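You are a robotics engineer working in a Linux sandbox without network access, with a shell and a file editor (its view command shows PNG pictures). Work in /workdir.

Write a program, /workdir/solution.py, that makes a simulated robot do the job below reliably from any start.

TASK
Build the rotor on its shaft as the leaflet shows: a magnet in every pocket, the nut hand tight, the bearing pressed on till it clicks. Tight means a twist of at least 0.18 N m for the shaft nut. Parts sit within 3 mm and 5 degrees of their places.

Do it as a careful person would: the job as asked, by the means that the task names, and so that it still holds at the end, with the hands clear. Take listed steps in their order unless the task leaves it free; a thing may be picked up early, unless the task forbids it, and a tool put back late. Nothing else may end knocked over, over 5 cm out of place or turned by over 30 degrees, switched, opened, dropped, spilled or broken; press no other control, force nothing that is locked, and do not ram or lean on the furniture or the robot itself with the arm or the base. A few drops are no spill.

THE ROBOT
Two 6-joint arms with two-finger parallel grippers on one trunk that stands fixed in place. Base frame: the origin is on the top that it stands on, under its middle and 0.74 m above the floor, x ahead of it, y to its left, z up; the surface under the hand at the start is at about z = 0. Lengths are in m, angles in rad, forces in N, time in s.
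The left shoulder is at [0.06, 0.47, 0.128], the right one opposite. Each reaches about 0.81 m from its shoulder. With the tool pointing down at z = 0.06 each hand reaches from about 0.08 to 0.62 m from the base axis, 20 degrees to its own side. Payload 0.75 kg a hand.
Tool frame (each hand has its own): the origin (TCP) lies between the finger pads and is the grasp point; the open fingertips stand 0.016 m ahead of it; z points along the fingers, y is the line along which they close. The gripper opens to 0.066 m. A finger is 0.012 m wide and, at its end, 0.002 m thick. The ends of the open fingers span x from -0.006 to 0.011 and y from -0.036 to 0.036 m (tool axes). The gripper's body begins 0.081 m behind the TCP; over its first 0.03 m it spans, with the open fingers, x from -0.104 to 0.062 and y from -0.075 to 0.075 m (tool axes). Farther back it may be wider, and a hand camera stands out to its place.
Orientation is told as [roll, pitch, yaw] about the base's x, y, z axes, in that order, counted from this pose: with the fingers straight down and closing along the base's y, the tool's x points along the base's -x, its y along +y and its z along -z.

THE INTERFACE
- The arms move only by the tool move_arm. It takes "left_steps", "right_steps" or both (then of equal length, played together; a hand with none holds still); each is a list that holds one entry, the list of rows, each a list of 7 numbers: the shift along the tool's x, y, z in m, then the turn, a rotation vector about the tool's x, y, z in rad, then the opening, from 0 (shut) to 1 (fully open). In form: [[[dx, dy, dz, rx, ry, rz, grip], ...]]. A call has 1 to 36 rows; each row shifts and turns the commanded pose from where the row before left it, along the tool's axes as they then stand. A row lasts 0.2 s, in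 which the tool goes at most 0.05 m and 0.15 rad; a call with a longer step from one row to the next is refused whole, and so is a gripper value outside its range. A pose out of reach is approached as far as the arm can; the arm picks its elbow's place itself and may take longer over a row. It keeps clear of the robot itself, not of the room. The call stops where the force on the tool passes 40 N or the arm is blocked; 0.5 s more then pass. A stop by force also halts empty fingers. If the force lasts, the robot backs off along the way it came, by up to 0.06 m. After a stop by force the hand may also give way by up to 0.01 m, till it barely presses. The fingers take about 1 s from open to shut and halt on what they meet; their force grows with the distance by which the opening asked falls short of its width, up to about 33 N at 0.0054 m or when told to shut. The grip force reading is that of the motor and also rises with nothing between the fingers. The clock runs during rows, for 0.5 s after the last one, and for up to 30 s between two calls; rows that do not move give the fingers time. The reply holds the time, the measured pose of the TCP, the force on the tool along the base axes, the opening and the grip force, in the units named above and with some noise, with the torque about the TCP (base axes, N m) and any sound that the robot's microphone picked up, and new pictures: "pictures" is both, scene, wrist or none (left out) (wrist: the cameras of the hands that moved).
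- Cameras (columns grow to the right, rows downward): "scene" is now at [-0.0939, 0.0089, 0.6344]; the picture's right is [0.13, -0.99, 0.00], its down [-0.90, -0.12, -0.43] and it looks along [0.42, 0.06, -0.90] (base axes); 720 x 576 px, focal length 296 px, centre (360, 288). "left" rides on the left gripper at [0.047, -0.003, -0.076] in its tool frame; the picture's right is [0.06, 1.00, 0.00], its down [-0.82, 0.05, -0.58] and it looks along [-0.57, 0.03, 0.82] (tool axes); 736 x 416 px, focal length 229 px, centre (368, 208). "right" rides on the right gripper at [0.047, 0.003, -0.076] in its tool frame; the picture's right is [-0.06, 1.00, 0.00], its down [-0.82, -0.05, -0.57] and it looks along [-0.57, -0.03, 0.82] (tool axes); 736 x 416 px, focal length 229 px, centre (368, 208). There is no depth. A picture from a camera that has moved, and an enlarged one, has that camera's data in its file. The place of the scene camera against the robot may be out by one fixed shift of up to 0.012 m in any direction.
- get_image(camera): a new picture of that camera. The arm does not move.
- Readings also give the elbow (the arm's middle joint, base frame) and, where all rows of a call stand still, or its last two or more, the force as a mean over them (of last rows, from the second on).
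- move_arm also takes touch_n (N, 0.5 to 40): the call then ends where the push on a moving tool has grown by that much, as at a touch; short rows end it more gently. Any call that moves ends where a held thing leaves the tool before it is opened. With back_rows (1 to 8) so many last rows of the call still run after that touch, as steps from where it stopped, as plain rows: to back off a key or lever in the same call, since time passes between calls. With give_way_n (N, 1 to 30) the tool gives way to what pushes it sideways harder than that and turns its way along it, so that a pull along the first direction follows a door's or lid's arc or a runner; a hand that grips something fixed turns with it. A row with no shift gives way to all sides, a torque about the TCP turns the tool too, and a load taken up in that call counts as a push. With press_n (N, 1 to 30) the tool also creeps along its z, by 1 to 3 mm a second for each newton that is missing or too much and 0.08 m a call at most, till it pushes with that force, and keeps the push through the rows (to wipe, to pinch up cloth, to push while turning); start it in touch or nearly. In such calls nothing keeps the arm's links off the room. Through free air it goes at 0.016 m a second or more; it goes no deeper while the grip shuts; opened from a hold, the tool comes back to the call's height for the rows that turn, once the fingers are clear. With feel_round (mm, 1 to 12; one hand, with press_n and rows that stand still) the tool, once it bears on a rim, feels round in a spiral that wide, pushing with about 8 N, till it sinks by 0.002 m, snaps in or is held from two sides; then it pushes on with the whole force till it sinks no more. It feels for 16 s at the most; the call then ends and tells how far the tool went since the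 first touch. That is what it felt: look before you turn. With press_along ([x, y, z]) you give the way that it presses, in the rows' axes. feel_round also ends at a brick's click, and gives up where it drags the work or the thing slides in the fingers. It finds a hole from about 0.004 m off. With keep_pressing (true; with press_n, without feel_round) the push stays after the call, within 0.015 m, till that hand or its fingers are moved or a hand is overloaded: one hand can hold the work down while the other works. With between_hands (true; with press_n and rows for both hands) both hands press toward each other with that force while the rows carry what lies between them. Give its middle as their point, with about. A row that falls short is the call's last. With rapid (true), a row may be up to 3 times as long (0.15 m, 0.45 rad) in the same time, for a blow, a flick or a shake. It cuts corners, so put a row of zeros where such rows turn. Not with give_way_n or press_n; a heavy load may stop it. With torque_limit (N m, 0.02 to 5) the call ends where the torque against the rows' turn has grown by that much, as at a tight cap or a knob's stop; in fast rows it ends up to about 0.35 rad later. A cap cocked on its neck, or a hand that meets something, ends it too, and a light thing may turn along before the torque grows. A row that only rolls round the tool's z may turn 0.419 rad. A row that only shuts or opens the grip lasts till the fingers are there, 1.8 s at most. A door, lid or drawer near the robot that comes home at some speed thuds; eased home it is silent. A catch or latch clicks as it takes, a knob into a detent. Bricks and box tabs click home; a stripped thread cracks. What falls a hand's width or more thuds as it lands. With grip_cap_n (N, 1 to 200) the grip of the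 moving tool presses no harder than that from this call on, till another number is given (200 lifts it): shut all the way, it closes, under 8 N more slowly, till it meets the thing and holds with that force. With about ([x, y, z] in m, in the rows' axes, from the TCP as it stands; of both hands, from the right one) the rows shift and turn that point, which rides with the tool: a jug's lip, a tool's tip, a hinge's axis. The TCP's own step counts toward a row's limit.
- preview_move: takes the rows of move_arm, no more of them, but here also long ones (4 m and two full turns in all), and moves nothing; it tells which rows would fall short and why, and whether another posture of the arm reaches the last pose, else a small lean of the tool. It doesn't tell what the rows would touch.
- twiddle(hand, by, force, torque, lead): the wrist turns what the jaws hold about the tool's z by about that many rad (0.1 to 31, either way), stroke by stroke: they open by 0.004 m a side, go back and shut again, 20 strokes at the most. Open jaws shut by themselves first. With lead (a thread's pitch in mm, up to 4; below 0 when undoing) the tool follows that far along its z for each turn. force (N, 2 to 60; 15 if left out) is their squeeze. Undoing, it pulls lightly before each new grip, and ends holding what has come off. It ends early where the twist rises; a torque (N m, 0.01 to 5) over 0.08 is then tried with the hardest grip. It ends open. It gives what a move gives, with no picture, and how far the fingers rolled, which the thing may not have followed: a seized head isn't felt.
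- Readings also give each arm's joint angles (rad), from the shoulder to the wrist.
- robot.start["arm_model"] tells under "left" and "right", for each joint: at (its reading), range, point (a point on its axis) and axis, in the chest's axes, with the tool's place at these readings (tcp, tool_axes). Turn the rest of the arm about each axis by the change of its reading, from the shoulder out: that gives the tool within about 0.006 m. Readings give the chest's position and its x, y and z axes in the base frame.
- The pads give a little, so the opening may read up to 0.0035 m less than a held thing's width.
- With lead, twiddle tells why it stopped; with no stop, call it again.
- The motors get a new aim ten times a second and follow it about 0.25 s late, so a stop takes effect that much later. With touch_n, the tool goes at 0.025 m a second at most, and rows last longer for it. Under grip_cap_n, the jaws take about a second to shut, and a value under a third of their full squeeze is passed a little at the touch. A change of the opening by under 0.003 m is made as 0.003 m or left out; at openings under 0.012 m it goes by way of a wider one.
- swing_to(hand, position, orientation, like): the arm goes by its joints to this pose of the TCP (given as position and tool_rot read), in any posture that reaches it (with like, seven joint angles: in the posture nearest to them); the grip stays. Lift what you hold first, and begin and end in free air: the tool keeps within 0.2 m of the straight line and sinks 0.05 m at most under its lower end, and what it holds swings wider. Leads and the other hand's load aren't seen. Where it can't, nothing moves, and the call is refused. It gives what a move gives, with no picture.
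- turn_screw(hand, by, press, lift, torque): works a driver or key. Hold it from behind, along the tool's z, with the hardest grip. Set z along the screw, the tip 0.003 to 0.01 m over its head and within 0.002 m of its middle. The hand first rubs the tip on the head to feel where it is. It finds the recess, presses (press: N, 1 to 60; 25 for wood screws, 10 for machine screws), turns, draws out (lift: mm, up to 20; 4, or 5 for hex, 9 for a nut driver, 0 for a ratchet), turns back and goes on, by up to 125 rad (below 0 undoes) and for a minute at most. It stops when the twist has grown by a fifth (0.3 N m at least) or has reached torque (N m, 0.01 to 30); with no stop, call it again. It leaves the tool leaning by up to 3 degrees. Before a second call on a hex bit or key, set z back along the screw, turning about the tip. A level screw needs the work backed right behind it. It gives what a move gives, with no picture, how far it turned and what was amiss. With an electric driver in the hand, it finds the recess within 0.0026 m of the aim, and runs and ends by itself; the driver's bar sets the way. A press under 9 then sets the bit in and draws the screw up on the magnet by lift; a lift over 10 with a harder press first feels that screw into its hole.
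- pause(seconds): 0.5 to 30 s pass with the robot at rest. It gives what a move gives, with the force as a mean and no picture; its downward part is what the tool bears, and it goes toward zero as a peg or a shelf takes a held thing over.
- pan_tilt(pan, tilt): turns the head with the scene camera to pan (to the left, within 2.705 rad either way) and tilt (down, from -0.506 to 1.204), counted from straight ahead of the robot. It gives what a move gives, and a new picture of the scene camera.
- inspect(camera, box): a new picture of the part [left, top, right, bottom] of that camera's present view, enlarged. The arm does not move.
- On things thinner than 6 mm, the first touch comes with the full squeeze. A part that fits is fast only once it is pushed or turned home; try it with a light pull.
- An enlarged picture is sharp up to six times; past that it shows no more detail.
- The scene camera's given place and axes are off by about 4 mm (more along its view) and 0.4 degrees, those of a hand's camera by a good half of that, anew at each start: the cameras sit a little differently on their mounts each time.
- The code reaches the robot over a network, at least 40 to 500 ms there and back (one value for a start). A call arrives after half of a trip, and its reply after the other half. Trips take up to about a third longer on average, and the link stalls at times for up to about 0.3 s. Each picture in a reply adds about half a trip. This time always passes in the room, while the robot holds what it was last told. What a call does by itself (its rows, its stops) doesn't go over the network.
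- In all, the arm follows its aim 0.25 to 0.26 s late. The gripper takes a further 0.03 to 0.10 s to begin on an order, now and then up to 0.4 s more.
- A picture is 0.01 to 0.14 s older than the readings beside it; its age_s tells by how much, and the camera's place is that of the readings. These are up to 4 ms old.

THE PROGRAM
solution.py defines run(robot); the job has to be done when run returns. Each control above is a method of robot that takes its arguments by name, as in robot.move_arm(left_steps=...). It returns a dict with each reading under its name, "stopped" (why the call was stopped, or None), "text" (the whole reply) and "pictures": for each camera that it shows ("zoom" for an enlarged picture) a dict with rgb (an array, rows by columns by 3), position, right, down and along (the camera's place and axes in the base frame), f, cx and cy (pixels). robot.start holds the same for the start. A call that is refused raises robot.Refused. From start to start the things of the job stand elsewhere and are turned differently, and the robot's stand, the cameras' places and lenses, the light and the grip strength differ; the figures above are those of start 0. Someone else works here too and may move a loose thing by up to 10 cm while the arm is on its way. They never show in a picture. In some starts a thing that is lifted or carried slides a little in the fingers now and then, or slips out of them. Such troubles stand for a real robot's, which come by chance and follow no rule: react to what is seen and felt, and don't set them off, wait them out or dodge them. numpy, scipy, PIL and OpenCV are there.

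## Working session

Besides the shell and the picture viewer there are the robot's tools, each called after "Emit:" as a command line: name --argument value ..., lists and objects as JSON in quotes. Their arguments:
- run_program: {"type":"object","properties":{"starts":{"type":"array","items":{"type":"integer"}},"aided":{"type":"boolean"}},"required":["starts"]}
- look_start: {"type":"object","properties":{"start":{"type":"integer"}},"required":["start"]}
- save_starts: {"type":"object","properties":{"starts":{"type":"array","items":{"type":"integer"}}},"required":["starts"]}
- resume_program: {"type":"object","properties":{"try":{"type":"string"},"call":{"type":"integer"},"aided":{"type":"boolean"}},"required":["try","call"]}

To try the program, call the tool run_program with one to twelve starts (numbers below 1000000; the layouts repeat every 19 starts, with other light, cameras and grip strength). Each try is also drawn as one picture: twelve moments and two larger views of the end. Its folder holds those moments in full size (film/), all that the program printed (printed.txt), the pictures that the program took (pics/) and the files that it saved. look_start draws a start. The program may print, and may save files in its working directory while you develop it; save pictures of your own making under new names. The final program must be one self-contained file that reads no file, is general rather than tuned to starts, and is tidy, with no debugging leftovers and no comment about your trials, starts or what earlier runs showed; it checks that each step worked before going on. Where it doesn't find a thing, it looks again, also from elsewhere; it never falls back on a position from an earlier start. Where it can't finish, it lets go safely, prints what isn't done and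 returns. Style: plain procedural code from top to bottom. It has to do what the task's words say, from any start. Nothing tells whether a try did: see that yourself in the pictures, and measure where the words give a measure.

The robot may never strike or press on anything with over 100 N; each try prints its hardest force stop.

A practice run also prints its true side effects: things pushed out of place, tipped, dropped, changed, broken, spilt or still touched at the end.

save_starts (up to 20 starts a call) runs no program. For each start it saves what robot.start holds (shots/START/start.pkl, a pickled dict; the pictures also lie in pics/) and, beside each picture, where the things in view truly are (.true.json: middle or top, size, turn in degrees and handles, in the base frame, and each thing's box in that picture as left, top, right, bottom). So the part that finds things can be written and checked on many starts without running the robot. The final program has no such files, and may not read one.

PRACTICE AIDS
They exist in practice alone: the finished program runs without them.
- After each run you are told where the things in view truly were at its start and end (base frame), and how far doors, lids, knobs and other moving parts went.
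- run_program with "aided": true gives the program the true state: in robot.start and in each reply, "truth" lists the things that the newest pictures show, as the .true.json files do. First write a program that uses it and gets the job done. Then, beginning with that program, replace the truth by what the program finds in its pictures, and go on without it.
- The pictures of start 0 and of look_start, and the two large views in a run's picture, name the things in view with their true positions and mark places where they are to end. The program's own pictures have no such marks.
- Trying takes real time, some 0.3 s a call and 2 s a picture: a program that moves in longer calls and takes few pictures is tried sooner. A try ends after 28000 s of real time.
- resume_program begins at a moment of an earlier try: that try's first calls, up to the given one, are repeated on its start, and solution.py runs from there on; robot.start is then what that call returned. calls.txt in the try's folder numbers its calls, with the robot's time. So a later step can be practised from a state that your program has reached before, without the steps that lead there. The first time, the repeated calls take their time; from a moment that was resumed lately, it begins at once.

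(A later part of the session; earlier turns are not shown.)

```bash
cd /workdir/dev; cat p4_arm.py p5_look.py p6_plan.py
```

```text
# ---------------------------------------------------------------- the arms
# The motors' readings are off by an angle at each joint. "Read" poses are in the robot's terms,
# all others are true ones. Each joint trails its command, by a lag that is learnt for either way.

FRICTION = np.array([3, 10, 5, 3, 4, 4]) * 1e-3
LOADED = np.array([8, 45, 45, 15, 20, 15]) * 1e-3  # the most that a load adds to the lag
FINEST = np.array([0.8, 3, 1.2, 1.5, 1.5, 4]) * 1e-3  # a joint isn't asked to turn by less


def read_pose(reply, name):
    axes = Rotation.from_euler("xyz", reply[name + "_tool_rot"]).as_matrix() @ FINGERS_DOWN
    return pose(reply[name + "_position"], axes)


def make_arm(robot, name):
    model, chest = robot.start["arm_model"][name], np.array(robot.start["chest position"])
    used = [k for k, axis in enumerate(model["axis"]) if any(axis)]
    axes, points, at, limits = (np.array(model[key], float)[used] for key in ("axis", "point", "at", "range"))
    home = pose(model["tcp"] + chest, Rotation.from_matrix(np.transpose(model["tool_axes"])).as_matrix())
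    arm = SimpleNamespace(robot=robot, name=name, axes=unit(axes), points=points + chest, at=at, limits=limits, home=home,
                          offsets=np.zeros(6), shift=np.zeros(3), lag=np.array([-FRICTION, FRICTION]),
                          aim=read_pose(robot.start, name), opening=FULL_GAP)
    arm.lens = robot.start["pictures"][name]
    arm.mount = inv(arm.aim) @ camera_pose(arm.lens)
    take_readings(arm, robot.start)
    return arm


def forward(arm, joints):
    """The tool's pose at these joint angles, and how it is nudged by a turn of each joint."""
    T, axes, points = np.eye(4), [], []
    for axis, point, R in zip(arm.axes, arm.points, rot(arm.axes * (joints - arm.at)[:, None])):
        axes.append(T[:3, :3] @ axis)
        points.append(apply(T, point))
        T = T @ pose(point - R @ point, R)
    T = T @ arm.home
    return T, np.c_[np.cross(axes, T[:3, 3] - np.array(points)), axes].T


def bearing(arm, T):
    x, y, _ = apply(T, (0, 0, -WRIST)) - arm.points[1]
    return np.arctan2(y, x)


def roll(arm, T):
    """About the last joint's angle for this pose."""
    turn = heading(T @ inv(arm.home)) - bearing(arm, T) + bearing(arm, arm.home)
    return wrap(arm.at[5] + np.sign(arm.axes[5, 2]) * turn)


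def inverse(arm, T):
    """The joint angles that bring the tool to this pose, or as near as they can."""
    joints = np.r_[arm.at[:5], roll(arm, T)]
    joints[0] += arm.axes[0, 2] * (bearing(arm, T) - bearing(arm, arm.home))
    for _ in range(20):
        here, J = forward(arm, joints)
        step = np.linalg.solve(J.T @ J + 1e-6 * np.eye(6), J.T @ difference(T, here))
        joints += step * min(1, 0.4 / max(np.abs(step).max(), 1e-9))
        if np.abs(step).max() < 1e-5:
            break
    return wrap(joints)


def joints_for(arm, T):
    """What the joints read when the tool truly is at this pose."""
    return wrap(inverse(arm, shifted(T, -arm.shift)) - arm.offsets)


def true_pose(arm, joints):
    return shifted(forward(arm, joints + arm.offsets)[0], arm.shift)


def take_readings(arm, reply):
    arm.reply = reply
    arm.read = read_pose(reply, arm.name)
    arm.joints = inverse(arm, arm.read)
    arm.tool = true_pose(arm, arm.joints)
    arm.gap = reply[arm.name + "_finger_gap"]


def command(arm, aims, rest=2, **options):
    """Takes the commanded pose through the given read poses, a row for each, and then rests."""
    rows = []
    for aim in list(aims) + [aims[-1] if len(aims) else arm.aim] * rest:
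        whole = inv(arm.aim) @ aim
        count = int(max(norm(whole[:3, 3]) / 0.049, norm(rotvec(whole)) / 0.149)) + 1
        for k in range(count):
            shift = rot(-rotvec(whole) * k / count) @ whole[:3, 3] / count
            rows.append([*map(float, shift), *map(float, rotvec(whole) / count), float(np.clip(arm.opening / FULL_GAP, 0, 1))])
        arm.aim = aim
    for k in range(0, len(rows), 36):
        reply = arm.robot.move_arm(**{arm.name + "_steps": [rows[k:k + 36]]}, **options)
        take_readings(arm, reply)
        if reply["stopped"] or "as far as the arm can" in reply["text"]:
            arm.aim = arm.read
            if "left the tool" in reply["text"]:
                raise Slipped
            return False
    return True


def line(arm, A, B, stride):
    """Poses on the straight way from A to B. The tool turns the way that its last joint allows."""
    turn = wrap(bearing(arm, B) - bearing(arm, A))
    turn += np.sign(arm.axes[5, 2]) * (joints_for(arm, B)[5] - joints_for(arm, A)[5])
    tilt = rotvec(rz(-turn) @ B[:3, :3] @ A[:3, :3].T)
    shift = B[:3, 3] - A[:3, 3]
    count = int(max(norm(shift) / stride, (abs(turn) + norm(tilt)) / 0.125)) + 1
    return [pose(A[:3, 3] + s * shift, rz(s * turn) @ rot(s * tilt) @ A[:3, :3]) for s in np.arange(1, count + 1) / count]


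def hand_pose(position, yaw):
    """The tool with its fingers straight down. At yaw 0 its camera is on the side of -x."""
    return pose(position, rz(yaw) @ FINGERS_DOWN)


def drive(arm, path, rest=2, learn=True, **options):
    """Takes the joints through a path of readings, with each command ahead by the joint's lag."""
    aims, reached, sense = [], arm.joints, np.zeros(6)
    for joints in path:
        going = np.abs(joints - reached) > FINEST
        sense, reached = np.where(going, np.sign(joints - reached), sense), np.where(going, joints, reached)
        aims.append(forward(arm, joints + arm.lag.mean(0) + sense * np.diff(arm.lag, axis=0)[0] / 2)[0])
    done = command(arm, aims, rest, **options)
    if done and learn:
        short = np.clip(path[-1] - arm.joints, -0.03, 0.03)
        arm.lag += short * np.where(np.array([[-1], [1]]) == sense, 0.8, 0.3 * np.abs(sense))
        half = np.clip(np.diff(arm.lag, axis=0)[0] / 2, 0.3 * FRICTION, 2.5 * FRICTION)
        arm.lag = np.clip(arm.lag.mean(0), -LOADED, LOADED) + [-half, half]
    return done


def move(arm, T, stride=0.035, **options):
    return drive(arm, [joints_for(arm, P) for P in line(arm, arm.tool, T, stride)], **options)


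def settle(arm, T, slack, tries=8):
    """Brings the tool to within slack of the pose: sideways (mm), in height (mm), in turn (degrees)."""
    weights = 1 / (np.repeat(slack, (2, 1, 3)) * np.repeat([MM, DEG], 3))
    for _ in range(tries):
        miss = difference(T, arm.tool) * weights
        if max(norm(miss[:2]), abs(miss[2]), norm(miss[3:])) < 1:
            return True
        J = forward(arm, arm.joints + arm.offsets)[1] * weights[:, None]
        step = np.linalg.solve(J.T @ J + np.diag((0.025 / FINEST) ** 2), J.T @ miss)
        for _ in range(2):
            free = np.abs(step) > FINEST
            step = np.linalg.solve((J * free).T @ (J * free) + np.diag((0.025 / FINEST) ** 2), (J * free).T @ miss)
        drive(arm, [arm.joints + step])
    return False


def glide(arm, T, slack):
    """Down to the pose in short steps. The joints keep their way, so each step corrects the one before."""
    rise = (arm.tool[:3, 3] - T[:3, 3]) @ -T[:3, 2]
    for left in np.linspace(rise, 0, max(1, round(rise / 0.0045)) + 1)[1:]:
        move(arm, shifted(T, -left * T[:3, 2]))
        state(arm, 'glide', shifted(T, -left * T[:3, 2]))  #D
    return settle(arm, T, (slack, 1.5, 0.8), 4)


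def spare_reach(arm, T):
    return STRETCH - norm(apply(T, (0, 0, -WRIST)) - arm.shift - arm.points[1])


def within_reach(arm, T):
    """The pose, drawn toward the shoulder if need be."""
    while spare_reach(arm, T) < 0.005:
        T = shifted(T, rz(bearing(arm, T)) @ (-0.003, 0, 0))
    return T


def at_height(T, z):
    return shifted(T, (z - T[2, 3]) * UP)


def travel(arm, T, height=CRUISE):
    """Up, across and down to the pose."""
    start, end = (within_reach(arm, at_height(P, max(height, P[2, 3]))) for P in (arm.tool, T))
    if arm.tool[2, 3] < height - 0.01:
        move(arm, start, 0.02, rest=0, learn=False)
    move(arm, end, rest=1)
    if norm(end[:3, 3] - T[:3, 3]) > 0.001:
        move(arm, T, 0.02)


def park(arm):
    place = hand_pose((0.27, np.sign(arm.points[1, 1]) * 0.44, 0.22), 0)
    if norm(arm.tool[:3, 3] - place[:3, 3]) > 0.04:
        travel(arm, place)


def set_opening(arm, gap):
    arm.opening = gap
    command(arm, [], rest=3)


# ---------------------------------------------------------------- looking at the table


def scene_view(robot):
    """The table as one enlarged picture, put together from tiles."""
    whole = robot.get_image(camera="scene")["pictures"]["scene"]
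    camera, size = camera_pose(whole), np.array(whole["rgb"].shape[1::-1])
    tile, pixels = size // 3, project(make_view(whole, camera), CELLS[:, None] + grid(CELL / 2, CELL / 2)).reshape(-1, 2)
    low, high = (np.clip(end, 0, size).astype(int) for end in (pixels.min(0) - 10, pixels.max(0)))
    rgb = cv2.resize(whole["rgb"], None, fx=3, fy=3, interpolation=cv2.INTER_CUBIC)
    for u in range(low[0], high[0], tile[0]):
        for v in range(low[1], high[1], tile[1]):
            corner = np.minimum((u, v), size - tile)
            zoom = robot.inspect(camera="scene", box=[*map(int, corner), *map(int, corner + tile)])["pictures"]["zoom"]
            rgb[3 * corner[1]:3 * (corner + tile)[1], 3 * corner[0]:3 * (corner + tile)[0]] = cv2.resize(zoom["rgb"], tuple(3 * tile))
    return make_view(dict(rgb=rgb, f=3 * whole["f"], cx=3 * whole["cx"], cy=3 * whole["cy"]), camera)


def hide_sheets(view):
    """Hides the leaflet, whose drawings look like the parts, and other paper.
    Gives, for each sheet, the points of the table that it covers."""
    points = grid(0.7, 0.004) + (0.3, 0, 0)
    side = int(np.sqrt(len(points)))
    colours = sample(view.image, project(view, points).reshape(side, side, 2))
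    against_table = colours / np.median(colours.reshape(-1, 3)[norm(points - (0.15, 0, 0)) < 0.25], 0)
    warmth = against_table[..., 0] / against_table[..., 2]
    white = (against_table[..., 0] > 1.12) & (warmth > 1.1) & (warmth < 1.3) | (colours.min(-1) > 240)
    white &= ((points[:, 0] > 0) & (points[:, 0] < 0.75) & (np.abs(points[:, 1]) < 0.6)).reshape(side, side)
    count, labels, stats, _ = cv2.connectedComponentsWithStats(white.astype(np.uint8))
    sheets = [points[labels.ravel() == k] for k in range(1, count) if stats[k, cv2.CC_STAT_AREA] > 500]
    for sheet in sheets:
        hide(view, sheet)
    return sheets


def coloured_like(view, part, T):
    """Discs and tray are yellow, the steel things are not."""
    pixels = project(view, apply(T, ring(0.6 * part.radius / MM, min(part.height / MM, 12), 24)[:, :3]))
    red, _, blue = sample(view.image, pixels[None])[0].T
    return (np.median(red / blue) > 1.2) == (part is A_DISC or part is A_TRAY) or part is A_BEARING


def find_in_scene(view, part, count=1):
    """The places of so many parts of a kind, or of fewer if they aren't all seen."""
    pixel = np.clip(part.radius / 14, 1.8 * MM, 4 * MM)
    found = locate(view, part, CELLS + part.rests[0] * UP, CELL / 2, pixel, count + 5)
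    return [T for share, T in found if share > 0.55 and coloured_like(view, part, T)][:count]


def hand_view(arm, centre=None, radius=None):
    """The hand camera's picture, or the enlarged part of it that shows a ball round the centre."""
    camera, lens = arm.tool @ arm.mount, arm.lens
    if centre is None:
        picture = arm.robot.get_image(camera=arm.name)["pictures"][arm.name]
    else:
        size = np.array(lens["rgb"].shape[1::-1])
        point = apply(inv(camera), centre)
        middle = point[:2] / point[2] * lens["f"] + (lens["cx"], lens["cy"])
        half = size / size[1] * np.clip(1.2 * radius * lens["f"] / point[2], size[1] / 12, size[1] / 2.1)
        middle = np.clip(middle, half, size - half)
        picture = arm.robot.inspect(camera=arm.name, box=[*map(int, middle - half), *map(int, middle + half)])["pictures"]["zoom"]
    view = make_view(picture, camera)
    for solid in finger_solids(arm.gap):
        hide(view, apply(arm.tool, solid))
    return view


# ---------------------------------------------------------------- calibration


def measure_mount(arm):
    """Finds where the hand's camera truly sits, from its view of the fingers."""
    view = make_view(arm.robot.get_image(camera=arm.name)["pictures"][arm.name], arm.mount)
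    edges = finger_edges(arm.gap)
    T = best_places(view, [pose()], edges, grid(0.009, 0.001, np.arange(-6, 7) * 0.002), 0.0008)[0]
    T = fit(view, T, edges, (5, 5, 5, 0.1, 0.1, 0.2), (2, 1.5, 1, 0.6, 0.5, 0.4))
    if support(view, T, edges)[0] < 0.8:
        return False
    arm.mount = inv(T) @ arm.mount
    return True


def sight_stand(view, stand, doubt):
    """The stand's pose as this view has it, if it is within doubt (m) of where it is expected."""
    edges = unshaded(view, stand, STAND_BASE, STAND_SOLIDS)
    shifts = grid(doubt, 0.002, np.linspace(-0.7, 0.7, 9) * doubt)
    T = best_places(view, turned(stand, range(-12, 13, 3)), thinned(edges, 90), shifts, 0.002)[0]
    T = fit(view, T, edges, (10, 10, 10, 5, 5, 5), (5, 4, 3, 2, 1.5, 1))
    results = []
    for tilt in grid(9 * DEG, 3 * DEG):
        guess = nudged(T, np.r_[0, 0, 0, tilt])
        edges = unshaded(view, guess, STAND, STAND_SOLIDS)
        guess = fit(view, guess, edges, (10, 10, 10, 5, 5, 5), (4, 2.5, 1.5, 1, 0.6))
        results.append((*support(view, guess, edges), guess))
    share, seen, T = max(results, key=lambda entry: entry[0])
    return T if share > 0.72 and seen > 80 else None


def solve_offsets(arm, stand, sights):
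    """Sets the joints' offsets so that all sights (joints, the stand in the tool's frame) agree."""
    def misses(x):
        arm.offsets, arm.shift = x[:6], x[6:]
        middle = pose((0, 0, 0.06))
        rows = [difference(true_pose(arm, joints) @ seen @ middle, stand @ middle) for joints, seen in sights]
        return np.r_[np.ravel(np.array(rows) / np.repeat([0.4 * MM, 0.2 * DEG], 3)), x[:6] / (3 * DEG), x[6:] / (8 * MM, 8 * MM, 2 * MM)]

    misses(least_squares(misses, np.r_[arm.offsets, arm.shift], x_scale=0.01, loss="soft_l1").x)
    arm.tool = true_pose(arm, arm.joints)


def calibrate(arm, stand):
    """Looks at the stand from several sides to learn how the arm's readings are off. Gives the views."""
    towards_arm = arm.points[1, :2] - stand[:2, 3]
    beyond_reach = max(0, norm(towards_arm) - 0.55)
    sights, views, mounted = [], [], measure_mount(arm)
    for distance, height, side in [(0.06, 0.2, 0), (0.1, 0.17, 40), (0.11, 0.16, -20), (0.17, 0.11, 10), (0.09, 0.19, 20), (0.14, 0.14, -10)]:
        azimuth = np.arctan2(towards_arm[1], towards_arm[0]) - np.sign(towards_arm[1]) * side * DEG
        move(arm, hand_pose(stand[:3, 3] + rz(azimuth) @ (distance + beyond_reach, 0, height), azimuth + np.pi), rest=3)
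        mounted = mounted or measure_mount(arm)
        view = hand_view(arm, stand[:3, 3] + 0.05 * UP, 0.08 if sights else 0.13)
        T = sight_stand(view, stand, 0.016 if sights else 0.05)
        if mounted and T is not None:
            sights.append((arm.joints, inv(arm.tool) @ T))
            view.camera = stand @ inv(T) @ view.camera
            views.append(view)
            solve_offsets(arm, stand, sights)
        if len(sights) == 4:
            break
    if len(sights) < 2:
        raise Trouble("the %s hand's camera does not find the shaft's stand" % arm.name)
    return views


def face_key(stand, views):
    """The stand's pose, turned so that its x points to the key: the dark stripe on the shaft."""
    heights = np.linspace(55, 80, 12)
    shades = []
    for T in turned(stand, (0, 90, 180, 270)):
        seen = []
        for view in views:
            stripe, middle = (project(view, apply(T, cuboid([r], [0], heights))) for r in (8.6, 0))
            if unit(view.camera[:2, 3] - T[:2, 3]) @ T[:2, 0] > 0.15 and in_sight(view, stripe).all():
                seen.append(np.median(sample(view.image, stripe[None])) / np.percentile(sample(view.image, np.array([stripe, middle])), 90))
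        shades.append(np.mean(seen) if seen else 0.8)
    return turned(stand, [90 * np.argmin(shades)])[0]


# ---------------------------------------------------------------- choosing hand and grasp


def filled(xs, ys, zs):
    return cuboid(*(np.linspace(low, high, int((high - low) / 10) + 2) for low, high in (xs, ys)), zs)


BODY = np.vstack([filled((-35, 35), (-75, 75), (-75, -112)), filled((30, 65), (-12, 12), (-72, -100)),
                  filled((-110, -30), (-24, 24), (-100, -150))])
POLE = np.vstack([cylinder(62, 0, 0), cylinder(62, 500, 500) - (0.175, 0, 0)])
ENOUGH = 0.003  # the least room that a pose has to leave


def obstacles(job, but=None):
    """The planes that bound each solid on the table. Left out: the rotor, or the part at that pose."""
    solids = [POLE, apply(job.stand, cuboid((-55, 55), (-55, 55), (0, 16))), apply(job.tray, cuboid((-44, 44), (-90, 90), (0, 13)))]
    solids += [cylinder(85, 0, 200) + arm.points[0] * (1, 1, 0) for arm in job.arms]
    solids += [np.vstack([sheet, sheet + (0.07, 0, 0.27)]) for sheet in job.sheets]
    if but is not job.stand:
        solids += [apply(job.stand, cylinder(*size)) for size in ((28, 0, 88), (15, 0, 110), (7, 0, 123))]
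    for part in LOOSE:
        shape = cylinder(part.radius / MM, 0, part.height / MM)
        solids += [apply(P, shape) for P in job.lying[part.name] if P is not but]
    return [ConvexHull(points).equations for points in solids]


def clearance(solids, points):
    return min((points @ planes[:, :3].T + planes[:, 3]).max(1).min() for planes in solids)


def room(arm, T, gap, solids):
    """How far the tool at this pose is from the nearest limit: a solid, the arm's reach, the last joint's end."""
    corners = np.array(finger_solids(gap)).reshape(2, -1, 4, 3)
    fingers = np.linspace(corners[:, :-1], corners[:, 1:], 4).reshape(-1, 3)
    spare_roll = arm.limits[5, 1] - abs(roll(arm, T) - arm.offsets[5]) - 4 * DEG
    return min(clearance(solids, apply(T, BODY)), 3 * clearance(solids, apply(T, fingers)), spare_reach(arm, T), 0.1 * spare_roll)


def open_for(part):
    return min(part.width + 0.012, FULL_GAP)


def grasp_pose(part, P, turn):
    """The tool's pose to hold the part that is at P, turned so far about the part's axis."""
    return P @ pose(axes=rz(turn)) @ hand_pose((part.pad, 0, part.tips + TIPS), 0)


def grasp_turns(part):
    return np.arange(0, 360, part.period if part is A_NUT or part is A_MAGNET else 10) * DEG


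def rooms(job, arm, part, P, rise, but):
    """The room at P and on the way up from there, for each of the part's grasps."""
    solids = obstacles(job, but)
    tools = [grasp_pose(part, P, turn) for turn in grasp_turns(part)]
    return np.array([min(room(arm, T, open_for(part), solids), spare_reach(arm, shifted(T, rise * UP))) for T in tools])


def rooms_to_take(job, arm, part, P):
    return rooms(job, arm, part, P, 0.025, P)


def rooms_to_mount(job, arm, part, seat):
    rise = 0.04 if part is A_MAGNET else A_STAND.height + 0.006 - seat[2, 3]
    return rooms(job, arm, part, seat, rise, job.stand)


def merit(room_left):
    """More room is better, but beyond 25 mm hardly so."""
    return np.minimum(room_left, 0.025 + 0.05 * (room_left - 0.025))
```

```bash
cd /workdir/dev; cat p7_handle.py p8_mount.py p9_run.py debug.py lib.py show.py lg.sh
```

```text
# ---------------------------------------------------------------- taking and putting down


def see_keyway(view, part, T):
    """The part's pose, turned so that its x points to its keyway."""
    options, scores = turned(T, np.arange(0, 360, part.period or 3)), []
    for P in options:
        offset, contrast, _, _ = measure(view, P, part.detail, 0.8 * MM)
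        scores.append(np.sum(np.sqrt(contrast) * np.exp(-(offset / (0.5 * MM)) ** 2)))
    log('keyway', np.sort(scores)[::-1][:8] / len(part.detail))  #D
    return fit(view, options[np.argmax(scores)], np.vstack([part.outline, part.detail]), (1, 1, 1, 0.3, 0.3, 5), (1, 0.6, 0.5, 0.4))


def see_lying(arm, part, P, half):
    """The part's pose, if the hand's camera finds it within half of P."""
    view = hand_view(arm, P[:3, 3] + part.height / 2 * UP, max(part.radius, part.height / 2) + half)
    rest = part.rests[np.abs(part.rests - P[2, 3]).argmin()]
    share, T = locate(view, part, [np.r_[P[:2, 3], rest]], half, max(0.001, part.radius / 25))[0]
    log('lying', part.name, '%.2f' % share, xyh(T))  #D
    if share < 0.6:
        return None
    if part.name in KEYED:
        return see_keyway(view, part, T)
    return min(turned(T, np.arange(0, 360, part.period or 10)), key=lambda Q: abs(wrap(heading(Q) - heading(P))))


def holds(arm, part):
    return abs(arm.gap + 0.0008 - part.width) < 0.003


def see_held(arm, part, held, just_taken=False):
    """The part's pose in the tool's frame. Just taken, it is at the height at which it lay;
    later it may have slid down or tipped between the pads."""
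    view = hand_view(arm, apply(arm.tool @ held, (0, 0, part.height / 2)), max(part.radius, part.height / 2) + 0.008)
    view.camera, view.hidden[:] = arm.mount, 0
    edges = part.outline if just_taken else np.vstack([part.outline, part.detail])
    if just_taken:
        doubt, changes = (2, 0.5, 0.5, 0.4, 0.4, 3), [(x, 0, 0) for x in (0, 0.7, -0.7, 1.5, -1.5)]
    else:
        doubt, changes = (0.4, 0.5, 1.5, 0.5, 0.5, 1.5), [(0, z, tip) for z in (0, 1.5, 3, 4.5, 6, 8, -1.5, -3) for tip in (0, 4, -4, 8, -8)]
    pads, results = pose((0, 0, TIPS - 0.004)), []
    for x, z, tip in changes:
        T = nudged(pads, np.array([x * MM, 0, z * MM, 0, tip * DEG, 0])) @ inv(pads) @ held
        T = fit(view, T, edges, doubt, (1, 0.6, 0.5, 0.4))
        results.append((closeness(view, T, edges) - 0.02 * abs(x) - 0.01 * abs(z) - 0.02 * abs(tip), T))
    share, T = max(results, key=lambda entry: entry[0])
    log('held', part.name, '%.2f %.2f' % (share, support(view, T, edges)[0]), (difference(T, held) / U).round(1), 'in hand', T[:3, 3] / MM, 'at', xyh(arm.tool @ T))  #D
    return T if share > 0.3 else held


def use(job, arm):
    for other in job.arms:
        if other is not arm:
            park(other)


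def best_turn(job, arm, part, P, seat):
    """The grasp with the most room for taking the part and for mounting it, and that room."""
    to_take, to_mount = rooms_to_take(job, arm, part, P), rooms_to_mount(job, arm, part, seat)
    both = np.minimum(to_take, to_mount if part.name in KEYED else to_mount.max())
    swing = np.abs([roll(arm, grasp_pose(part, P, turn)) - arm.joints[5] for turn in grasp_turns(part)])
    best = np.argmax(merit(both if both.max() > ENOUGH else to_take) - 0.002 * swing)
    return grasp_turns(part)[best], both[best]


def take(job, arm, part, P, seat):
    """Picks up the part that was seen at P. Gives its pose in the tool's frame, or None."""
    arm.opening = open_for(part)
    turn, _ = best_turn(job, arm, part, P, seat)
    travel(arm, at_height(grasp_pose(part, P, turn), 0.075))
    forget(job, part, P)
    P = see_lying(arm, part, P, 0.008 if part is A_MAGNET else 0.02)
    if P is None:
        return None
    turn, _ = best_turn(job, arm, part, P, seat)
    above = shifted(grasp_pose(part, P, turn), (part.height - part.tips + 0.005) * UP)
    move(arm, at_height(above, 0.075), rest=0, learn=False)
    move(arm, above, 0.01)
    settle(arm, above, (1, 2, 1), 4)
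    P = see_lying(arm, part, P, 0.005)
    if P is None:
        return None
    grasp = grasp_pose(part, P, turn)
    glide(arm, grasp, 0.8)
    state(arm, 'settled', grasp)  #D
    set_opening(arm, 0)
    state(arm, 'shut', grasp)  #D
    held = inv(arm.tool) @ P
    held[1, 3] = 0
    if not holds(arm, part):
        return None
    held = see_held(arm, part, held, just_taken=True)
    move(arm, shifted(grasp, 0.025 * UP), 0.006, rest=1)
    return held


def forget(job, part, P):
    job.lying[part.name] = [Q for Q in job.lying[part.name] if Q is not P]


# ---------------------------------------------------------------- mounting


def wiggle(arm, T, radius, twist):
    """Presses toward the pose while circling round it and twisting to and fro."""
    path = []
    for s in np.linspace(0, 1, 24):
        a, r = 6 * np.pi * s, radius * min(1, 0.25 + s, 8 * (1 - s))
        path.append(joints_for(arm, nudged(T, np.array([r * np.cos(a), r * np.sin(a), 0, 0, 0, twist * np.sin(5 * np.pi * s)]))))
    drive(arm, path, learn=False)


def lower(arm, held, seat, z, step, wiggles):
    """Takes the held part down to the height z, wiggling it where it catches. Gives the height reached."""
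    tries = 0
    while True:
        height = (arm.tool @ held)[2, 3]
        goal = max(z - 0.003, height - step)
        T = at_height(seat, goal) @ inv(held)
        move(arm, T, 0.003, learn=False, rest=3)
        state(arm, 'lower %.1f' % (goal / MM), T)  #D
        before, height = height, (arm.tool @ held)[2, 3]
        if height < z + 0.0012:
            return height
        if before - height < 0.4 * (before - goal):
            if tries == wiggles:
                return height
            tries += 1
            T = at_height(seat, height - 0.004) @ inv(held)
            wiggle(arm, T, (0.7 + 0.5 * tries) * MM, (0.5 + tries) * DEG)
            state(arm, 'wiggled', T)  #D


def let_go(arm, part):
    set_opening(arm, open_for(part))
    move(arm, within_reach(arm, at_height(arm.tool, 0.15)), 0.01)


def turn_seat(job, arm, part, held, seat):
    """Of the seat's equal turns, the one that leaves the hand the most room."""
    solids = obstacles(job, job.stand)
    options = [seat] if part.name in KEYED else turned(seat, grasp_turns(part) / DEG)

    def worth(S):
        tool = S @ inv(held)
        camera_outside = (S[:3, 3] - job.stand[:3, 3])[:2] @ tool[:2, 0] > 0.01
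        return merit(room(arm, tool, open_for(part), solids)) + 0.02 * camera_outside

    return max(options, key=worth)


def over_shaft(arm, part, held, seat, z):
    """Brings the part over the shaft's tip and down to the height z."""
    travel(arm, at_height(seat, 0.14) @ inv(held))
    held = see_held(arm, part, held)
    glide(arm, at_height(seat, 0.126) @ inv(held), 1)
    T = at_height(seat, z) @ inv(held)
    glide(arm, T, 0.6)
    state(arm, 'over', T)  #D
    return held


def slide_on(job, arm, part, held, seat):
    held = over_shaft(arm, part, held, seat, 0.101)
    z = lower(arm, held, seat, seat[2, 3], 0.007, 4)
    log('reached', z / MM)  #D
    let_go(arm, part)
    return True


def see_stack(job, arm, held):
    """The mounted stack's pose, as the hand's camera has it."""
    view = hand_view(arm, job.stack[:3, 3] + 0.025 * UP, 0.035)
    hide(view, apply(arm.tool @ held, cuboid((-2.5, 2.5), (-8.5, 8.5), (0, 32))), 5)
    hide(view, apply(job.stand, cylinder(8.3, 81, 122)), 3)
    T = fit(view, job.stack, STACK, (1.5, 1.5, 0.5, 0.2, 0.2, 2), (1.5, 1, 0.6, 0.5, 0.4))
    share = support(view, T, STACK)[0]
    log('stack', '%.2f' % share, xyh(T))  #D
    return T if share > 0.6 else job.stack


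def drop_in(job, arm, part, held, seat):
    top = job.stack[2, 3] + A_STACK.height
    travel(arm, at_height(seat, top + 0.02) @ inv(held))
    for attempt in range(8):
        held = see_held(arm, part, held)
        pocket = see_stack(job, arm, held) @ inv(job.stack) @ seat
        T = at_height(pocket, top + 0.002) @ inv(held)
        glide(arm, T, 0.5)
        state(arm, 'over', T)  #D
        z = lower(arm, held, pocket, top - 0.009, 0.005, 1)
        log('reached', z / MM)  #D
        if z < top - 0.006:
            let_go(arm, part)
            return True
        move(arm, at_height(seat, top + 0.02) @ inv(held), 0.005)
    raise Trouble("a magnet does not go into its pocket")


PITCH = 1.25 * MM


def roll_range(job, arm, centre):
    """The widest range of the last joint in which the hand has room to turn round this point."""
    solids, start = obstacles(job, job.stand), hand_pose(centre, 0)
    angles = np.arange(-165, 166, 5) * DEG
    tools = [start @ pose(axes=rz(angle - joints_for(arm, start)[5])) for angle in angles]
    free = np.array([room(arm, T, open_for(A_NUT), solids) > ENOUGH for T in tools])
    ends = np.flatnonzero(np.diff(np.r_[False, free, False])).reshape(-1, 2)
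    first, last = ends[np.diff(ends).argmax()]
    return angles[first], angles[last - 1]


def rolled(arm, T, angle):
    """The pose, turned about its own z so that the last joint reads this angle."""
    return T @ pose(axes=rz(angle - joints_for(arm, T)[5]))


def screw_on(job, arm, part, held, seat):
    low, high = roll_range(job, arm, seat[:3, 3] + 0.025 * UP)
    seat = rolled(arm, seat @ inv(held), low) @ held
    held = over_shaft(arm, part, held, seat, 0.101)
    z = lower(arm, held, seat, 0.09, 0.005, 1)
    log('reached', z / MM, 'range', low / DEG, high / DEG, [t['centre'] for t in DBG.truth if 'nut' in t['name']])  #D
    for stroke in range(16):
        start = arm.joints[5]
        angles = np.arange(start, min(high, start + 4.2), 0.14)
        centre = lambda drop: hand_pose(np.r_[seat[:2, 3], z + held[2, 3] - drop], 0)
        path = [joints_for(arm, rolled(arm, centre(0.002 * (stroke == 0) + PITCH * (a - start) / (2 * np.pi)), a)) for a in angles]
        done = drive(arm, path, learn=False, torque_limit=0.15)
        state(arm, 'turned %.0f' % ((arm.joints[5] - start) / DEG), rolled(arm, centre(0), arm.joints[5])); log('torque', arm.reply[arm.name + '_ft_torque'])  #D
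        if not done:
            for k in range(14):  #D
                command(arm, [arm.aim @ pose(axes=rz(0.025))], rest=3)  #D
                log('tighten', k, 'j6 %.3f' % arm.joints[5], 'lag %.3f' % (rotvec(inv(arm.read) @ arm.aim)[2]), arm.reply[arm.name + '_ft_torque'], 'gap', arm.gap)  #D
                if abs(arm.reply[arm.name + '_ft_torque'][2]) > 0.8: break  #D
            break
        set_opening(arm, open_for(part))
        P = see_on_shaft(job, arm, part, pose(np.r_[seat[:2, 3], z - PITCH * (arm.joints[5] - start) / (2 * np.pi)], rz(heading(arm.tool @ pose(axes=FINGERS_DOWN)))))
        z = P[2, 3]
        held[2, 3] = TIPS + 0.003
        back = arm.joints[5] - 60 * DEG * int(min(arm.joints[5] - low + 0.05, 4.25) / (60 * DEG))
        T = rolled(arm, centre(0), back)
        move(arm, T, learn=False)
        settle(arm, T, (0.6, 1, 1), 4)
        set_opening(arm, 0)
        state(arm, 'gripped', T)  #D
    let_go(arm, part)
    see_on_shaft(job, arm, part, P)
    return True


def see_on_shaft(job, arm, part, P):
    view = hand_view(arm, P[:3, 3] + part.height / 2 * UP, part.radius + 0.008)
    hide(view, apply(job.stand, cylinder(6.3, (P[2, 3] + part.height) / MM, 122)), 3)
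    edges = part.outline[:-30] if part is A_NUT else part.outline
    fits = [fit(view, shifted(Q, dz * MM * UP), edges, (0.3, 0.3, 2, 0.3, 0.3, 5), (1, 0.7, 0.5, 0.4)) for Q in turned(P, (0, -8, 8)) for dz in range(-2, 3)]
    T = max(fits, key=lambda T: closeness(view, T, edges))
    log('on shaft', part.name, '%.2f %.2f' % (closeness(view, T, edges), support(view, T, edges)[0]), xyh(T), [(t['centre'][2], t['yaw']) for t in DBG.truth if part.name in t['name']])  #D
    return T


def press_on(job, arm, part, held, seat):
    held = over_shaft(arm, part, held, seat, 0.112)
    for z in (107, 103, 99, 95, 91, 87):
        T = at_height(seat, z * MM) @ inv(held)
        move(arm, T, 0.002, learn=False, rest=3)
        state(arm, 'press %d' % z, T)  #D
        if "click" in arm.reply["text"]:
            break
    let_go(arm, part)
    see_on_shaft(job, arm, part, seat)
    return True


# ---------------------------------------------------------------- the job


def survey(job):
    """Finds the loose parts from the head, with the arms out of the way."""
    for arm in job.arms:
        park(arm)
    job.robot.pan_tilt(pan=0.0, tilt=1.15)
    view = scene_view(job.robot)
    job.sheets = hide_sheets(view)
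    return view


def prepare(job):
    view = survey(job)
    stand = find_in_scene(view, A_STAND)[0]
    stand = pose((*stand[:2, 3], 0), rz(heading(stand)))
    job.tray = find_in_scene(view, A_TRAY)[0]
    job.tray = pose((*job.tray[:2, 3], 0), rz(heading(job.tray)))
    job.lying = {part.name: find_in_scene(view, part, 2 if part is A_DISC else 1) for part in (A_DISC, A_STACK, A_NUT, A_BEARING)}
    job.lying["magnet"] = [job.tray @ T for T in TRAY_SLOTS]
    views = []
    for arm in job.arms[::-1]:
        use(job, arm)
        views += calibrate(arm, stand)
    job.stand = face_key(stand, views)
    job.stack = at_height(job.stand, 0.0497)


def seat_of(job, step):
    return job.stand @ step[3]


def bring(job, step):
    _, part, mount, _ = step
    seat = seat_of(job, step)
    arm, P = max(((arm, P) for arm in job.arms for P in job.lying[part.name]), key=lambda pair: merit(best_turn(job, pair[0], part, pair[1], seat)[1]))
    use(job, arm)
    held = take(job, arm, part, P, seat)
    if held is None:
        raise Trouble("not taken")
    return mount(job, arm, part, held, turn_seat(job, arm, part, held, seat))


def build(job):
    while job.steps:
        bring(job, job.steps[0])
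        job.steps.pop(0)


STEPS = ([("first disc", A_DISC, slide_on, pose(0.0437 * UP)), ("stack", A_STACK, slide_on, pose(0.0497 * UP))]
         + [("magnet %d" % (k + 1), A_MAGNET, drop_in, pose(0.0497 * UP) @ pocket) for k, pocket in enumerate(POCKETS)]
         + [("second disc", A_DISC, slide_on, pose(0.0817 * UP)), ("nut", A_NUT, screw_on, pose(0.0877 * UP)),
            ("bearing", A_BEARING, press_on, pose(0.0985 * UP))])


def run(robot):
    job = SimpleNamespace(robot=robot, arms=[make_arm(robot, name) for name in ("left", "right")], steps=list(STEPS))
    try:
        prepare(job)
        build(job)
    except Slipped:  #D
        log('SLIPPED', job.steps[0][0], [xyh(a.tool) for a in job.arms]); robot.pause(seconds=2); survey(job)  #D
    except Trouble as trouble:
        print("Not done:", ", ".join(step[0] for step in job.steps), "-", trouble)

# ================================================================ DEBUG
import pickle, time, functools
from PIL import Image
np.set_printoptions(precision=2, suppress=True, linewidth=220)
U = np.repeat([MM, DEG], 3)
DBG = SimpleNamespace(log=open('log.txt', 'w'), n=0, robot=None, views=[], t=0.0, p=0)
def log(*a):
    print('[%3d %5.0fs]' % (DBG.n, DBG.t), *a, file=DBG.log); DBG.log.flush()
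def xyh(T):
    return None if T is None else np.r_[T[:3, 3] / MM, heading(T) / DEG, lean(T) / DEG].round(1)
class Spy:
    def __init__(s, robot):
        s._r = robot; s.start = robot.start; s.Refused = robot.Refused
    def __getattr__(s, name):
        f = getattr(s._r, name)
        def g(**kw):
            DBG.n += 1
            r = f(**kw)
            if name in ('inspect', 'get_image', 'pan_tilt') or r.get('pictures'):
                META.setdefault('pics', {})[DBG.n] = DBG.p; DBG.p += len(r['pictures'])
            DBG.t = r.get('time_s', DBG.t); DBG.truth = r.get('truth', getattr(DBG, 'truth', None))
            extra = [l for l in r.get('text', '').split('\n') if not l.startswith(('time_s', 'left_', 'right_', 'chest', 'head', 'stops so far', 'truth', 'left joints', 'right joints'))]
            if name not in ('inspect', 'get_image') and (extra or r.get('stopped')): log('   >>', name, extra or r.get('stopped'))
            return r
        return g
def wrapped(name):
    def deco(w):
        f = globals()[name]
        globals()[name] = functools.wraps(f)(lambda *a, **k: w(f, *a, **k))
    return deco
@wrapped('make_view')
def _(f, picture, camera):
    v = f(picture, camera); v.n = DBG.n; v.pic = {k: picture[k] for k in ('f', 'cx', 'cy')}; v.items = []; v.arm = None
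    DBG.views.append(v)
    if len(DBG.views) > 3: flush(DBG.views.pop(0))
    return v
@wrapped('hand_view')
def _(f, arm, *a, **k):
    v = f(arm, *a, **k); v.arm = dict(tool=arm.tool.copy(), gap=arm.gap, mount=arm.mount.copy(), name=arm.name); return v
@wrapped('support')
def _(f, view, T, edges):
    r = f(view, T, edges)
    if hasattr(view, 'items'): view.items.append((r, T, edges))
    return r
META = {}
def flush(v):
    best = {}
    for r, T, e in v.items:
        key = (len(e) // 30, tuple(np.round(T[:2, 3] / 0.03)))
        if key not in best or r[0] > best[key][0][0]: best[key] = (r, T, e)
    items = sorted(best.values(), key=lambda x: -x[0][0])[:12]
    META[v.n] = dict(camera=v.camera, pic=v.pic, arm=v.arm, items=[(r, T, e.astype(np.float32)) for r, T, e in items])
    if v.image.shape[1] > 1000: Image.fromarray(np.clip(v.image ** 2 / 255, 0, 255).astype(np.uint8)).save('scene_%03d.jpg' % v.n, quality=95)
@wrapped('find_in_scene')
def _(f, view, part, *a, **k):
    t = time.process_time(); r = f(view, part, *a, **k); log('scene', part.name, [xyh(T) for T in r], '%.1fs' % (time.process_time() - t)); return r
@wrapped('locate')
def _(f, view, part, *a, **k):
    r = f(view, part, *a, **k); log('  locate', part.name, ['%.2f %s' % (s, xyh(T)[:4]) for s, T in r[:4]]); return r
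@wrapped('solve_offsets')
def _(f, arm, stand, sights):
    before = difference(true_pose(arm, sights[-1][0]) @ sights[-1][1], stand) / U
    f(arm, stand, sights); log('calib', arm.name, 'miss', before, 'offsets', arm.offsets / DEG, arm.shift / MM)
@wrapped('face_key')
def _(f, stand, views):
    r = f(stand, views); log('stand', xyh(r)); return r
def state(arm, tag, T=None):
    r = arm.reply
    log('  ', tag, 'z %.1f' % (arm.tool[2, 3] / MM), '' if T is None else (difference(arm.tool, T) / U).round(1), 'F', r.get(arm.name + '_mean force', r.get(arm.name + '_wrist_force')), 'gap %.1f' % (arm.gap / MM))
@wrapped('drive')
def _(f, arm, path, rest=2, learn=True, **k):
    q0, a0, lag = arm.joints.copy(), inverse(arm, arm.aim), arm.lag.copy()
    r = f(arm, path, rest, learn, **k)
    META.setdefault('drives', []).append(dict(n=DBG.n, arm=arm.name, q0=q0, a0=a0, goal=path[-1], rows=len(path), aim=inverse(arm, arm.aim), q1=arm.joints.copy(), lag=lag, learn=learn, done=r, gap=arm.gap, J=forward(arm, arm.joints)[1]))
    return r
RESUME = None
def checkpoint(job, extra=None):
    arms = [{k: v for k, v in vars(a).items() if k not in ('robot', 'reply')} for a in job.arms]
    rest = {k: v for k, v in vars(job).items() if k not in ('robot', 'arms', 'steps')}
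    pickle.dump(dict(arms=arms, rest=rest, left=len(job.steps), n=DBG.n, extra=extra), open('ck_%d.pkl' % DBG.n, 'wb'))
@wrapped('bring')
def _(f, job, step):
    log('=====', step[0], 'checkpoint', DBG.n); checkpoint(job); return f(job, step)
@wrapped('run')
def _(f, robot):
    global prepare, make_arm
    spy = Spy(robot)
    if RESUME:
        ck = pickle.load(open(RESUME, 'rb')); DBG.n = ck['n']
        def make_arm(robot, name):
            a = SimpleNamespace(robot=robot, **[a for a in ck['arms'] if a['name'] == name][0]); a.reply = robot.start; return a
        def prepare(job):
            vars(job).update(ck['rest']); job.steps = job.steps[-ck['left']:]
    try:
        f(spy)
    finally:
        for v in DBG.views: flush(v)
        pickle.dump(META, open('meta.pkl', 'wb'))
import sys, pickle, glob, json, time
from PIL import Image
for _f in ('p1_geom','p2_models','p3_vision','dbg'):
    exec(open('/workdir/dev/%s.py'%_f).read())
np.set_printoptions(precision=2, suppress=True, linewidth=200)
def load(path):
    d=json.load(open(path+'.json'))
    for k in ('position','right','down','along'): d[k]=np.array(d[k])
    d['rgb']=np.array(Image.open(path+'.png').convert('RGB'))
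    return d
def tool_pose(r,h):
    return pose(r[h+'_position'],Rotation.from_euler('xyz',r[h+'_tool_rot']).as_matrix()@FINGERS_DOWN)
def sweep(run):
    L=pickle.load(open(run+'/log.pkl','rb'))
    files=sorted(f[:-4] for f in glob.glob(run+'/pics/*.png') if not f.split('/')[-1].startswith('000'))
    out=[];k=0;last=None
    for t,r,p in L:
        if 'left_position' in r: last=r
        for c in p:
            out.append((t,c,files[k],last,r));k+=1
    return out

_M={}
def view_of(run,n):
    run='/workdir/runs/'+run
    if run not in _M: _M[run]=pickle.load(open(run+'/meta.pkl','rb')),sorted(f for f in glob.glob(run+'/pics/*.png') if not f.split('/')[-1].startswith('000'))
    M,files=_M[run]; m=M[n]
    f=run+'/scene_%03d.jpg'%n
    if not glob.glob(f): f=files[M['pics'][n]]
    v=make_view(dict(rgb=np.array(Image.open(f).convert('RGB')),**m['pic']),m['camera'])
    if m['arm']:
        keep=v.camera; v.camera=m['arm']['mount']
        for s in finger_solids(m['arm']['gap']): hide(v,s)
        v.camera=keep
    return v,m
U=np.repeat([MM,DEG],3)
def xyh(T): return np.r_[T[:3, 3] / MM, heading(T) / DEG, lean(T) / DEG].round(1)
# usage: show.py run n1 n2 ... (call numbers) [-c cols] [-s scale] [-r raw]
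exec(open('/workdir/dev/lib.py').read())
import argparse
ap=argparse.ArgumentParser();ap.add_argument('run');ap.add_argument('ns',nargs='*',type=int);ap.add_argument('-c',type=int,default=3);ap.add_argument('-s',type=float,default=0.7);ap.add_argument('-r',action='store_true');ap.add_argument('-o',default='/workdir/tmp/m.png');ap.add_argument('-k',type=int,default=3)
a=ap.parse_args()
run=a.run if a.run.startswith('runs') else 'runs/'+a.run
M=pickle.load(open(run+'/meta.pkl','rb'))
files=sorted(f for f in glob.glob(run+'/pics/*.png') if not f.split('/')[-1].startswith('000'))
P=M.get('pics',{})
ims=[]
for n in a.ns:
    m=M[n]
    f=run+'/scene_%03d.jpg'%n
    if not glob.glob(f): f=files[P[n]]
    rgb=np.array(Image.open(f).convert('RGB'))
    v=make_view(dict(rgb=rgb,**m['pic']),m['camera'])
    im=draw(v,[] if a.r else [(T,e.astype(float)) for r,T,e in m['items'][:a.k]])
    cv2.putText(im,'%d '%n+' '.join('%.2f'%r[0] for r,T,e in m['items'][:a.k]),(5,22),0,0.7,(255,255,0),2)
    ims.append(cv2.resize(im,(int(736*a.s),int(416*a.s)) if im.shape[1]<1000 else (int(720*a.s*2),int(576*a.s*2)),interpolation=cv2.INTER_AREA))
while len(ims)%a.c: ims.append(ims[-1]*0)
Image.fromarray(np.vstack([np.hstack(ims[k:k+a.c]) for k in range(0,len(ims),a.c)])).save(a.o)
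#!/bin/bash
# usage: lg.sh run from-pattern [lines] [width]
grep -v "locate\|calib\|\] scene\|keyway" /workdir/runs/$1/log.txt | sed -n "/$2/,\$p" | sed 's/  */ /g' | cut -c1-${4:-170} | head -${3:-60}
```

```bash
cd /workdir; ls runs; ls tmp | head -80; dev/lg.sh 016_start8 "=====" 70 200; python3 dev/show.py --help | head -3; cat start0/pics/000_scene.json; ls shots/8 shots/8/pics
```

```text
002_start0
003_start0
004_start0
005_start0
006_start0
007_start0
007_start16
007_start3
008_start0
008_start1
009_start0
009_start12
010_start3
011_start3
012_start3
013_start0
013_start7
014_start0
015_start0
015_start1
015_start16
015_start8
016_start8
C.npy
a.py
ba.py
ba1.py
ba2.py
ba3.py
ba4.py
ba5.py
bearing.png
cam.py
cams.pkl
disc.png
fleft.png
fright.png
kin.py
m.png
m2.png
mont.py
nut.png
o0.txt
o16.txt
o3.txt
ov.py
ov0.png
ov12.png
ov18.png
ov6.png
stack.png
sw_0.pkl
sw_16.pkl
sw_3.pkl
t1.py
t10.py
t2.py
t3.py
t4.py
t5.py
t6.py
t7.py
t8.py
t9.py
[456 0s] ===== nut checkpoint 456
[461 922s] lying nut 0.99 [ 281.8 -116.2 -0.3 34.7 0. ]
[464 926s] lying nut 0.95 [ 281.5 -116.4 -0.4 34.9 0. ]
[465 929s] glide z 24.6 [ 0.2 0. -1.5 0.1 -0.1 -0.3] F [-0.74, -0.87, 0.43] gap 35.9
[466 930s] glide z 21.6 [-0.6 -0.2 -0.1 0.1 0.1 0.4] F [0.08, 0.56, 0.83] gap 35.9
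[467 932s] glide z 17.1 [ 0.6 -1.2 -0.3 -0. 0.2 -0.1] F [0.27, 0.3, 1.07] gap 35.9
[471 939s] settled z 17.3 [ 0.1 -0.1 -0. -0. 0.1 -0.1] F [0.43, 0.48, -0.12] gap 35.9
[472 941s] shut z 17.6 [ 0.6 -0.1 0.2 0. -0.1 -0.2] F [-0.47, -0.61, 0.05] gap 23.1
[473 941s] held nut 0.87 0.93 [-0.3 -0.2 0.2 0.1 0. 0.2] in hand [ 0.37 -0.18 18.21] at [ 281.7 -116.5 -0.6 34.7 0.1]
[479 958s] held nut 0.90 0.95 [-0.1 -0. -0.1 -0. -0.5 0.1] in hand [ 0.31 -0.18 18.11] at [201.9 -47.5 142.8 -61.1 0.5]
[480 960s] glide z 154.5 [-0.4 0.5 -2.2 -0.4 0.3 -0.2] F [1.3, 3.36, 0.45] gap 23.1
[481 962s] glide z 151.8 [-0.2 -1. -0.7 0.2 -0. -0.1] F [1.04, 3.92, 0.28] gap 23.1
[482 964s] glide z 150.2 [ 0.1 -0.2 1.9 0.2 -0.1 -0.1] F [0.01, -0.78, 0.04] gap 23.1
[483 965s] glide z 143.8 [ 0.1 -0.6 -0.3 -0.2 0. -0.1] F [-0.03, 0.65, 1.08] gap 23.1
[484 967s] glide z 138.1 [ 0.1 -0.4 -0.8 0. -0.1 -0.1] F [0.88, 1.65, 0.6] gap 23.1
[485 969s] glide z 135.6 [-0.1 -0.6 1.6 0.1 -0.1 -0. ] F [0.07, 0.17, 0.79] gap 23.1
[486 970s] glide z 127.7 [ 0. 0.5 -1.3 0. 0.1 -0.1] F [0.13, 0.38, 0.77] gap 23.1
[487 972s] glide z 125.7 [-0. 0.3 1.6 0.1 0. -0.1] F [0.77, 1.48, 0.9] gap 23.1
[488 974s] glide z 119.2 [ 0.1 0.1 0.1 0.1 0. -0.1] F [0.31, 0.47, 1.07] gap 23.1
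[488 974s] over z 119.2 [ 0.1 0.1 0.1 0.1 0. -0.1] F [0.31, 0.47, 1.07] gap 23.1
[489 976s] lower 96.1 z 114.0 [-0.5 -0.6 -0.2 -0.1 0.1 -0.1] F [-0.22, -0.12, 4.98] gap 23.1
[490 978s] lower 90.9 z 113.8 [-0.4 -0.6 4.9 0.4 -0.1 -0.1] F [-1.52, -2.84, 12.94] gap 23.1
[491 984s] wiggled z 113.9 [-0.5 -0.5 4.1 0.2 0. 0.4] F [-1.8, -4.29, 1.54] gap 23.1
[492 986s] lower 90.8 z 113.8 [-0.4 -0.6 4.9 0.2 0. -0.1] F [-1.8, -4.87, 14.01] gap 23.1
[492 986s] reached 95.68304346883602 range -165.0 165.0 [[0.2, -0.05, 0.101]]
[493 995s] turned 233 z 112.7 [-0.8 -1.1 -1.1 -0.3 0.2 0. ] F [-0.72, -1.62, 5.24] gap 23.1
[493 995s] torque [0.16, -0.07, 0.03]
[495 997s] on shaft nut 0.40 0.55 [200.7 -50.3 99.5 12.2 0. ] [(0.101, -54.0)]
[501 1013s] gripped z 118.8 [ 1. -0.8 -0. -0.2 0.2 -0.2] F [0.29, 2.27, -0.1] gap 23.1
[502 1021s] turned 232 z 117.9 [-1.7 0.2 -0.9 0.3 0.1 0.1] F [1.83, 5.73, -0.54] gap 23.1
[502 1021s] torque [-0.05, 0.02, 0.02]
[504 1023s] on shaft nut 0.44 0.48 [200.5 -50.2 101.2 -45.7 0. ] [(0.1, 75.0)]
[510 1040s] gripped z 120.3 [-0.8 -1.1 -0.1 -0.2 0.1 0.3] F [1.98, 4.78, 0.44] gap 11.6
[511 1048s] turned 230 z 121.1 [ 1.9 -3.1 0.6 -0.3 -0. -0.3] F [1.27, -0.73, 2.1] gap 11.6
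[511 1048s] torque [-0.14, 0.05, 0.44]
[513 1050s] on shaft nut 0.42 0.44 [200.8 -50.2 99.8 -45.5 0. ] [(0.1, 74.0)]
[516 1063s] gripped z 117.8 [ 1.3 -0.5 -1.3 0. -0. -0.1] F [1.03, 2.28, 0.41] gap 23.1
[517 1070s] turned 232 z 117.1 [-2.1 -0.1 -1.9 -0.1 0.1 0.2] F [2.27, 5.0, -5.14] gap 23.1
[517 1070s] torque [-0.08, 0.06, 0.04]
[519 1072s] on shaft nut 0.42 0.40 [200.7 -50.6 100.7 -32. 0. ] [(0.099, -152.0)]
[525 1090s] gripped z 121.3 [ 1.6 -0. 1.4 0.3 0. 0.3] F [-0.3, 0.11, 2.27] gap 11.7
[526 1096s] >> move_arm ['stopped in row 22 (right hand): the held thing left the tool; the commanded pose is now the measured one']
[526 1096s] SLIPPED nut [array([270.3, 436.9, 225.8, -41.1, 178.2]), array([192. , -60.6, 121.7, 87. , 177.4])]
usage: show.py [-h] [-c C] [-s S] [-r] [-o O] [-k K] run [ns ...]

positional arguments:
{"position": [-0.0939, 0.0089, 0.6344], "right": [0.1347, -0.9909, 0.0], "down": [-0.8959, -0.1218, -0.4273], "along": [0.4234, 0.0576, -0.9041], "f": 296.3, "cx": 360.0, "cy": 288.0, "age_s": 0.035}shots/8:
pics
start.pkl

shots/8/pics:
000_left.json
000_left.png
000_left.true.json
000_right.json
000_right.png
000_right.true.json
000_scene.json
000_scene.png
000_scene.true.json
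```

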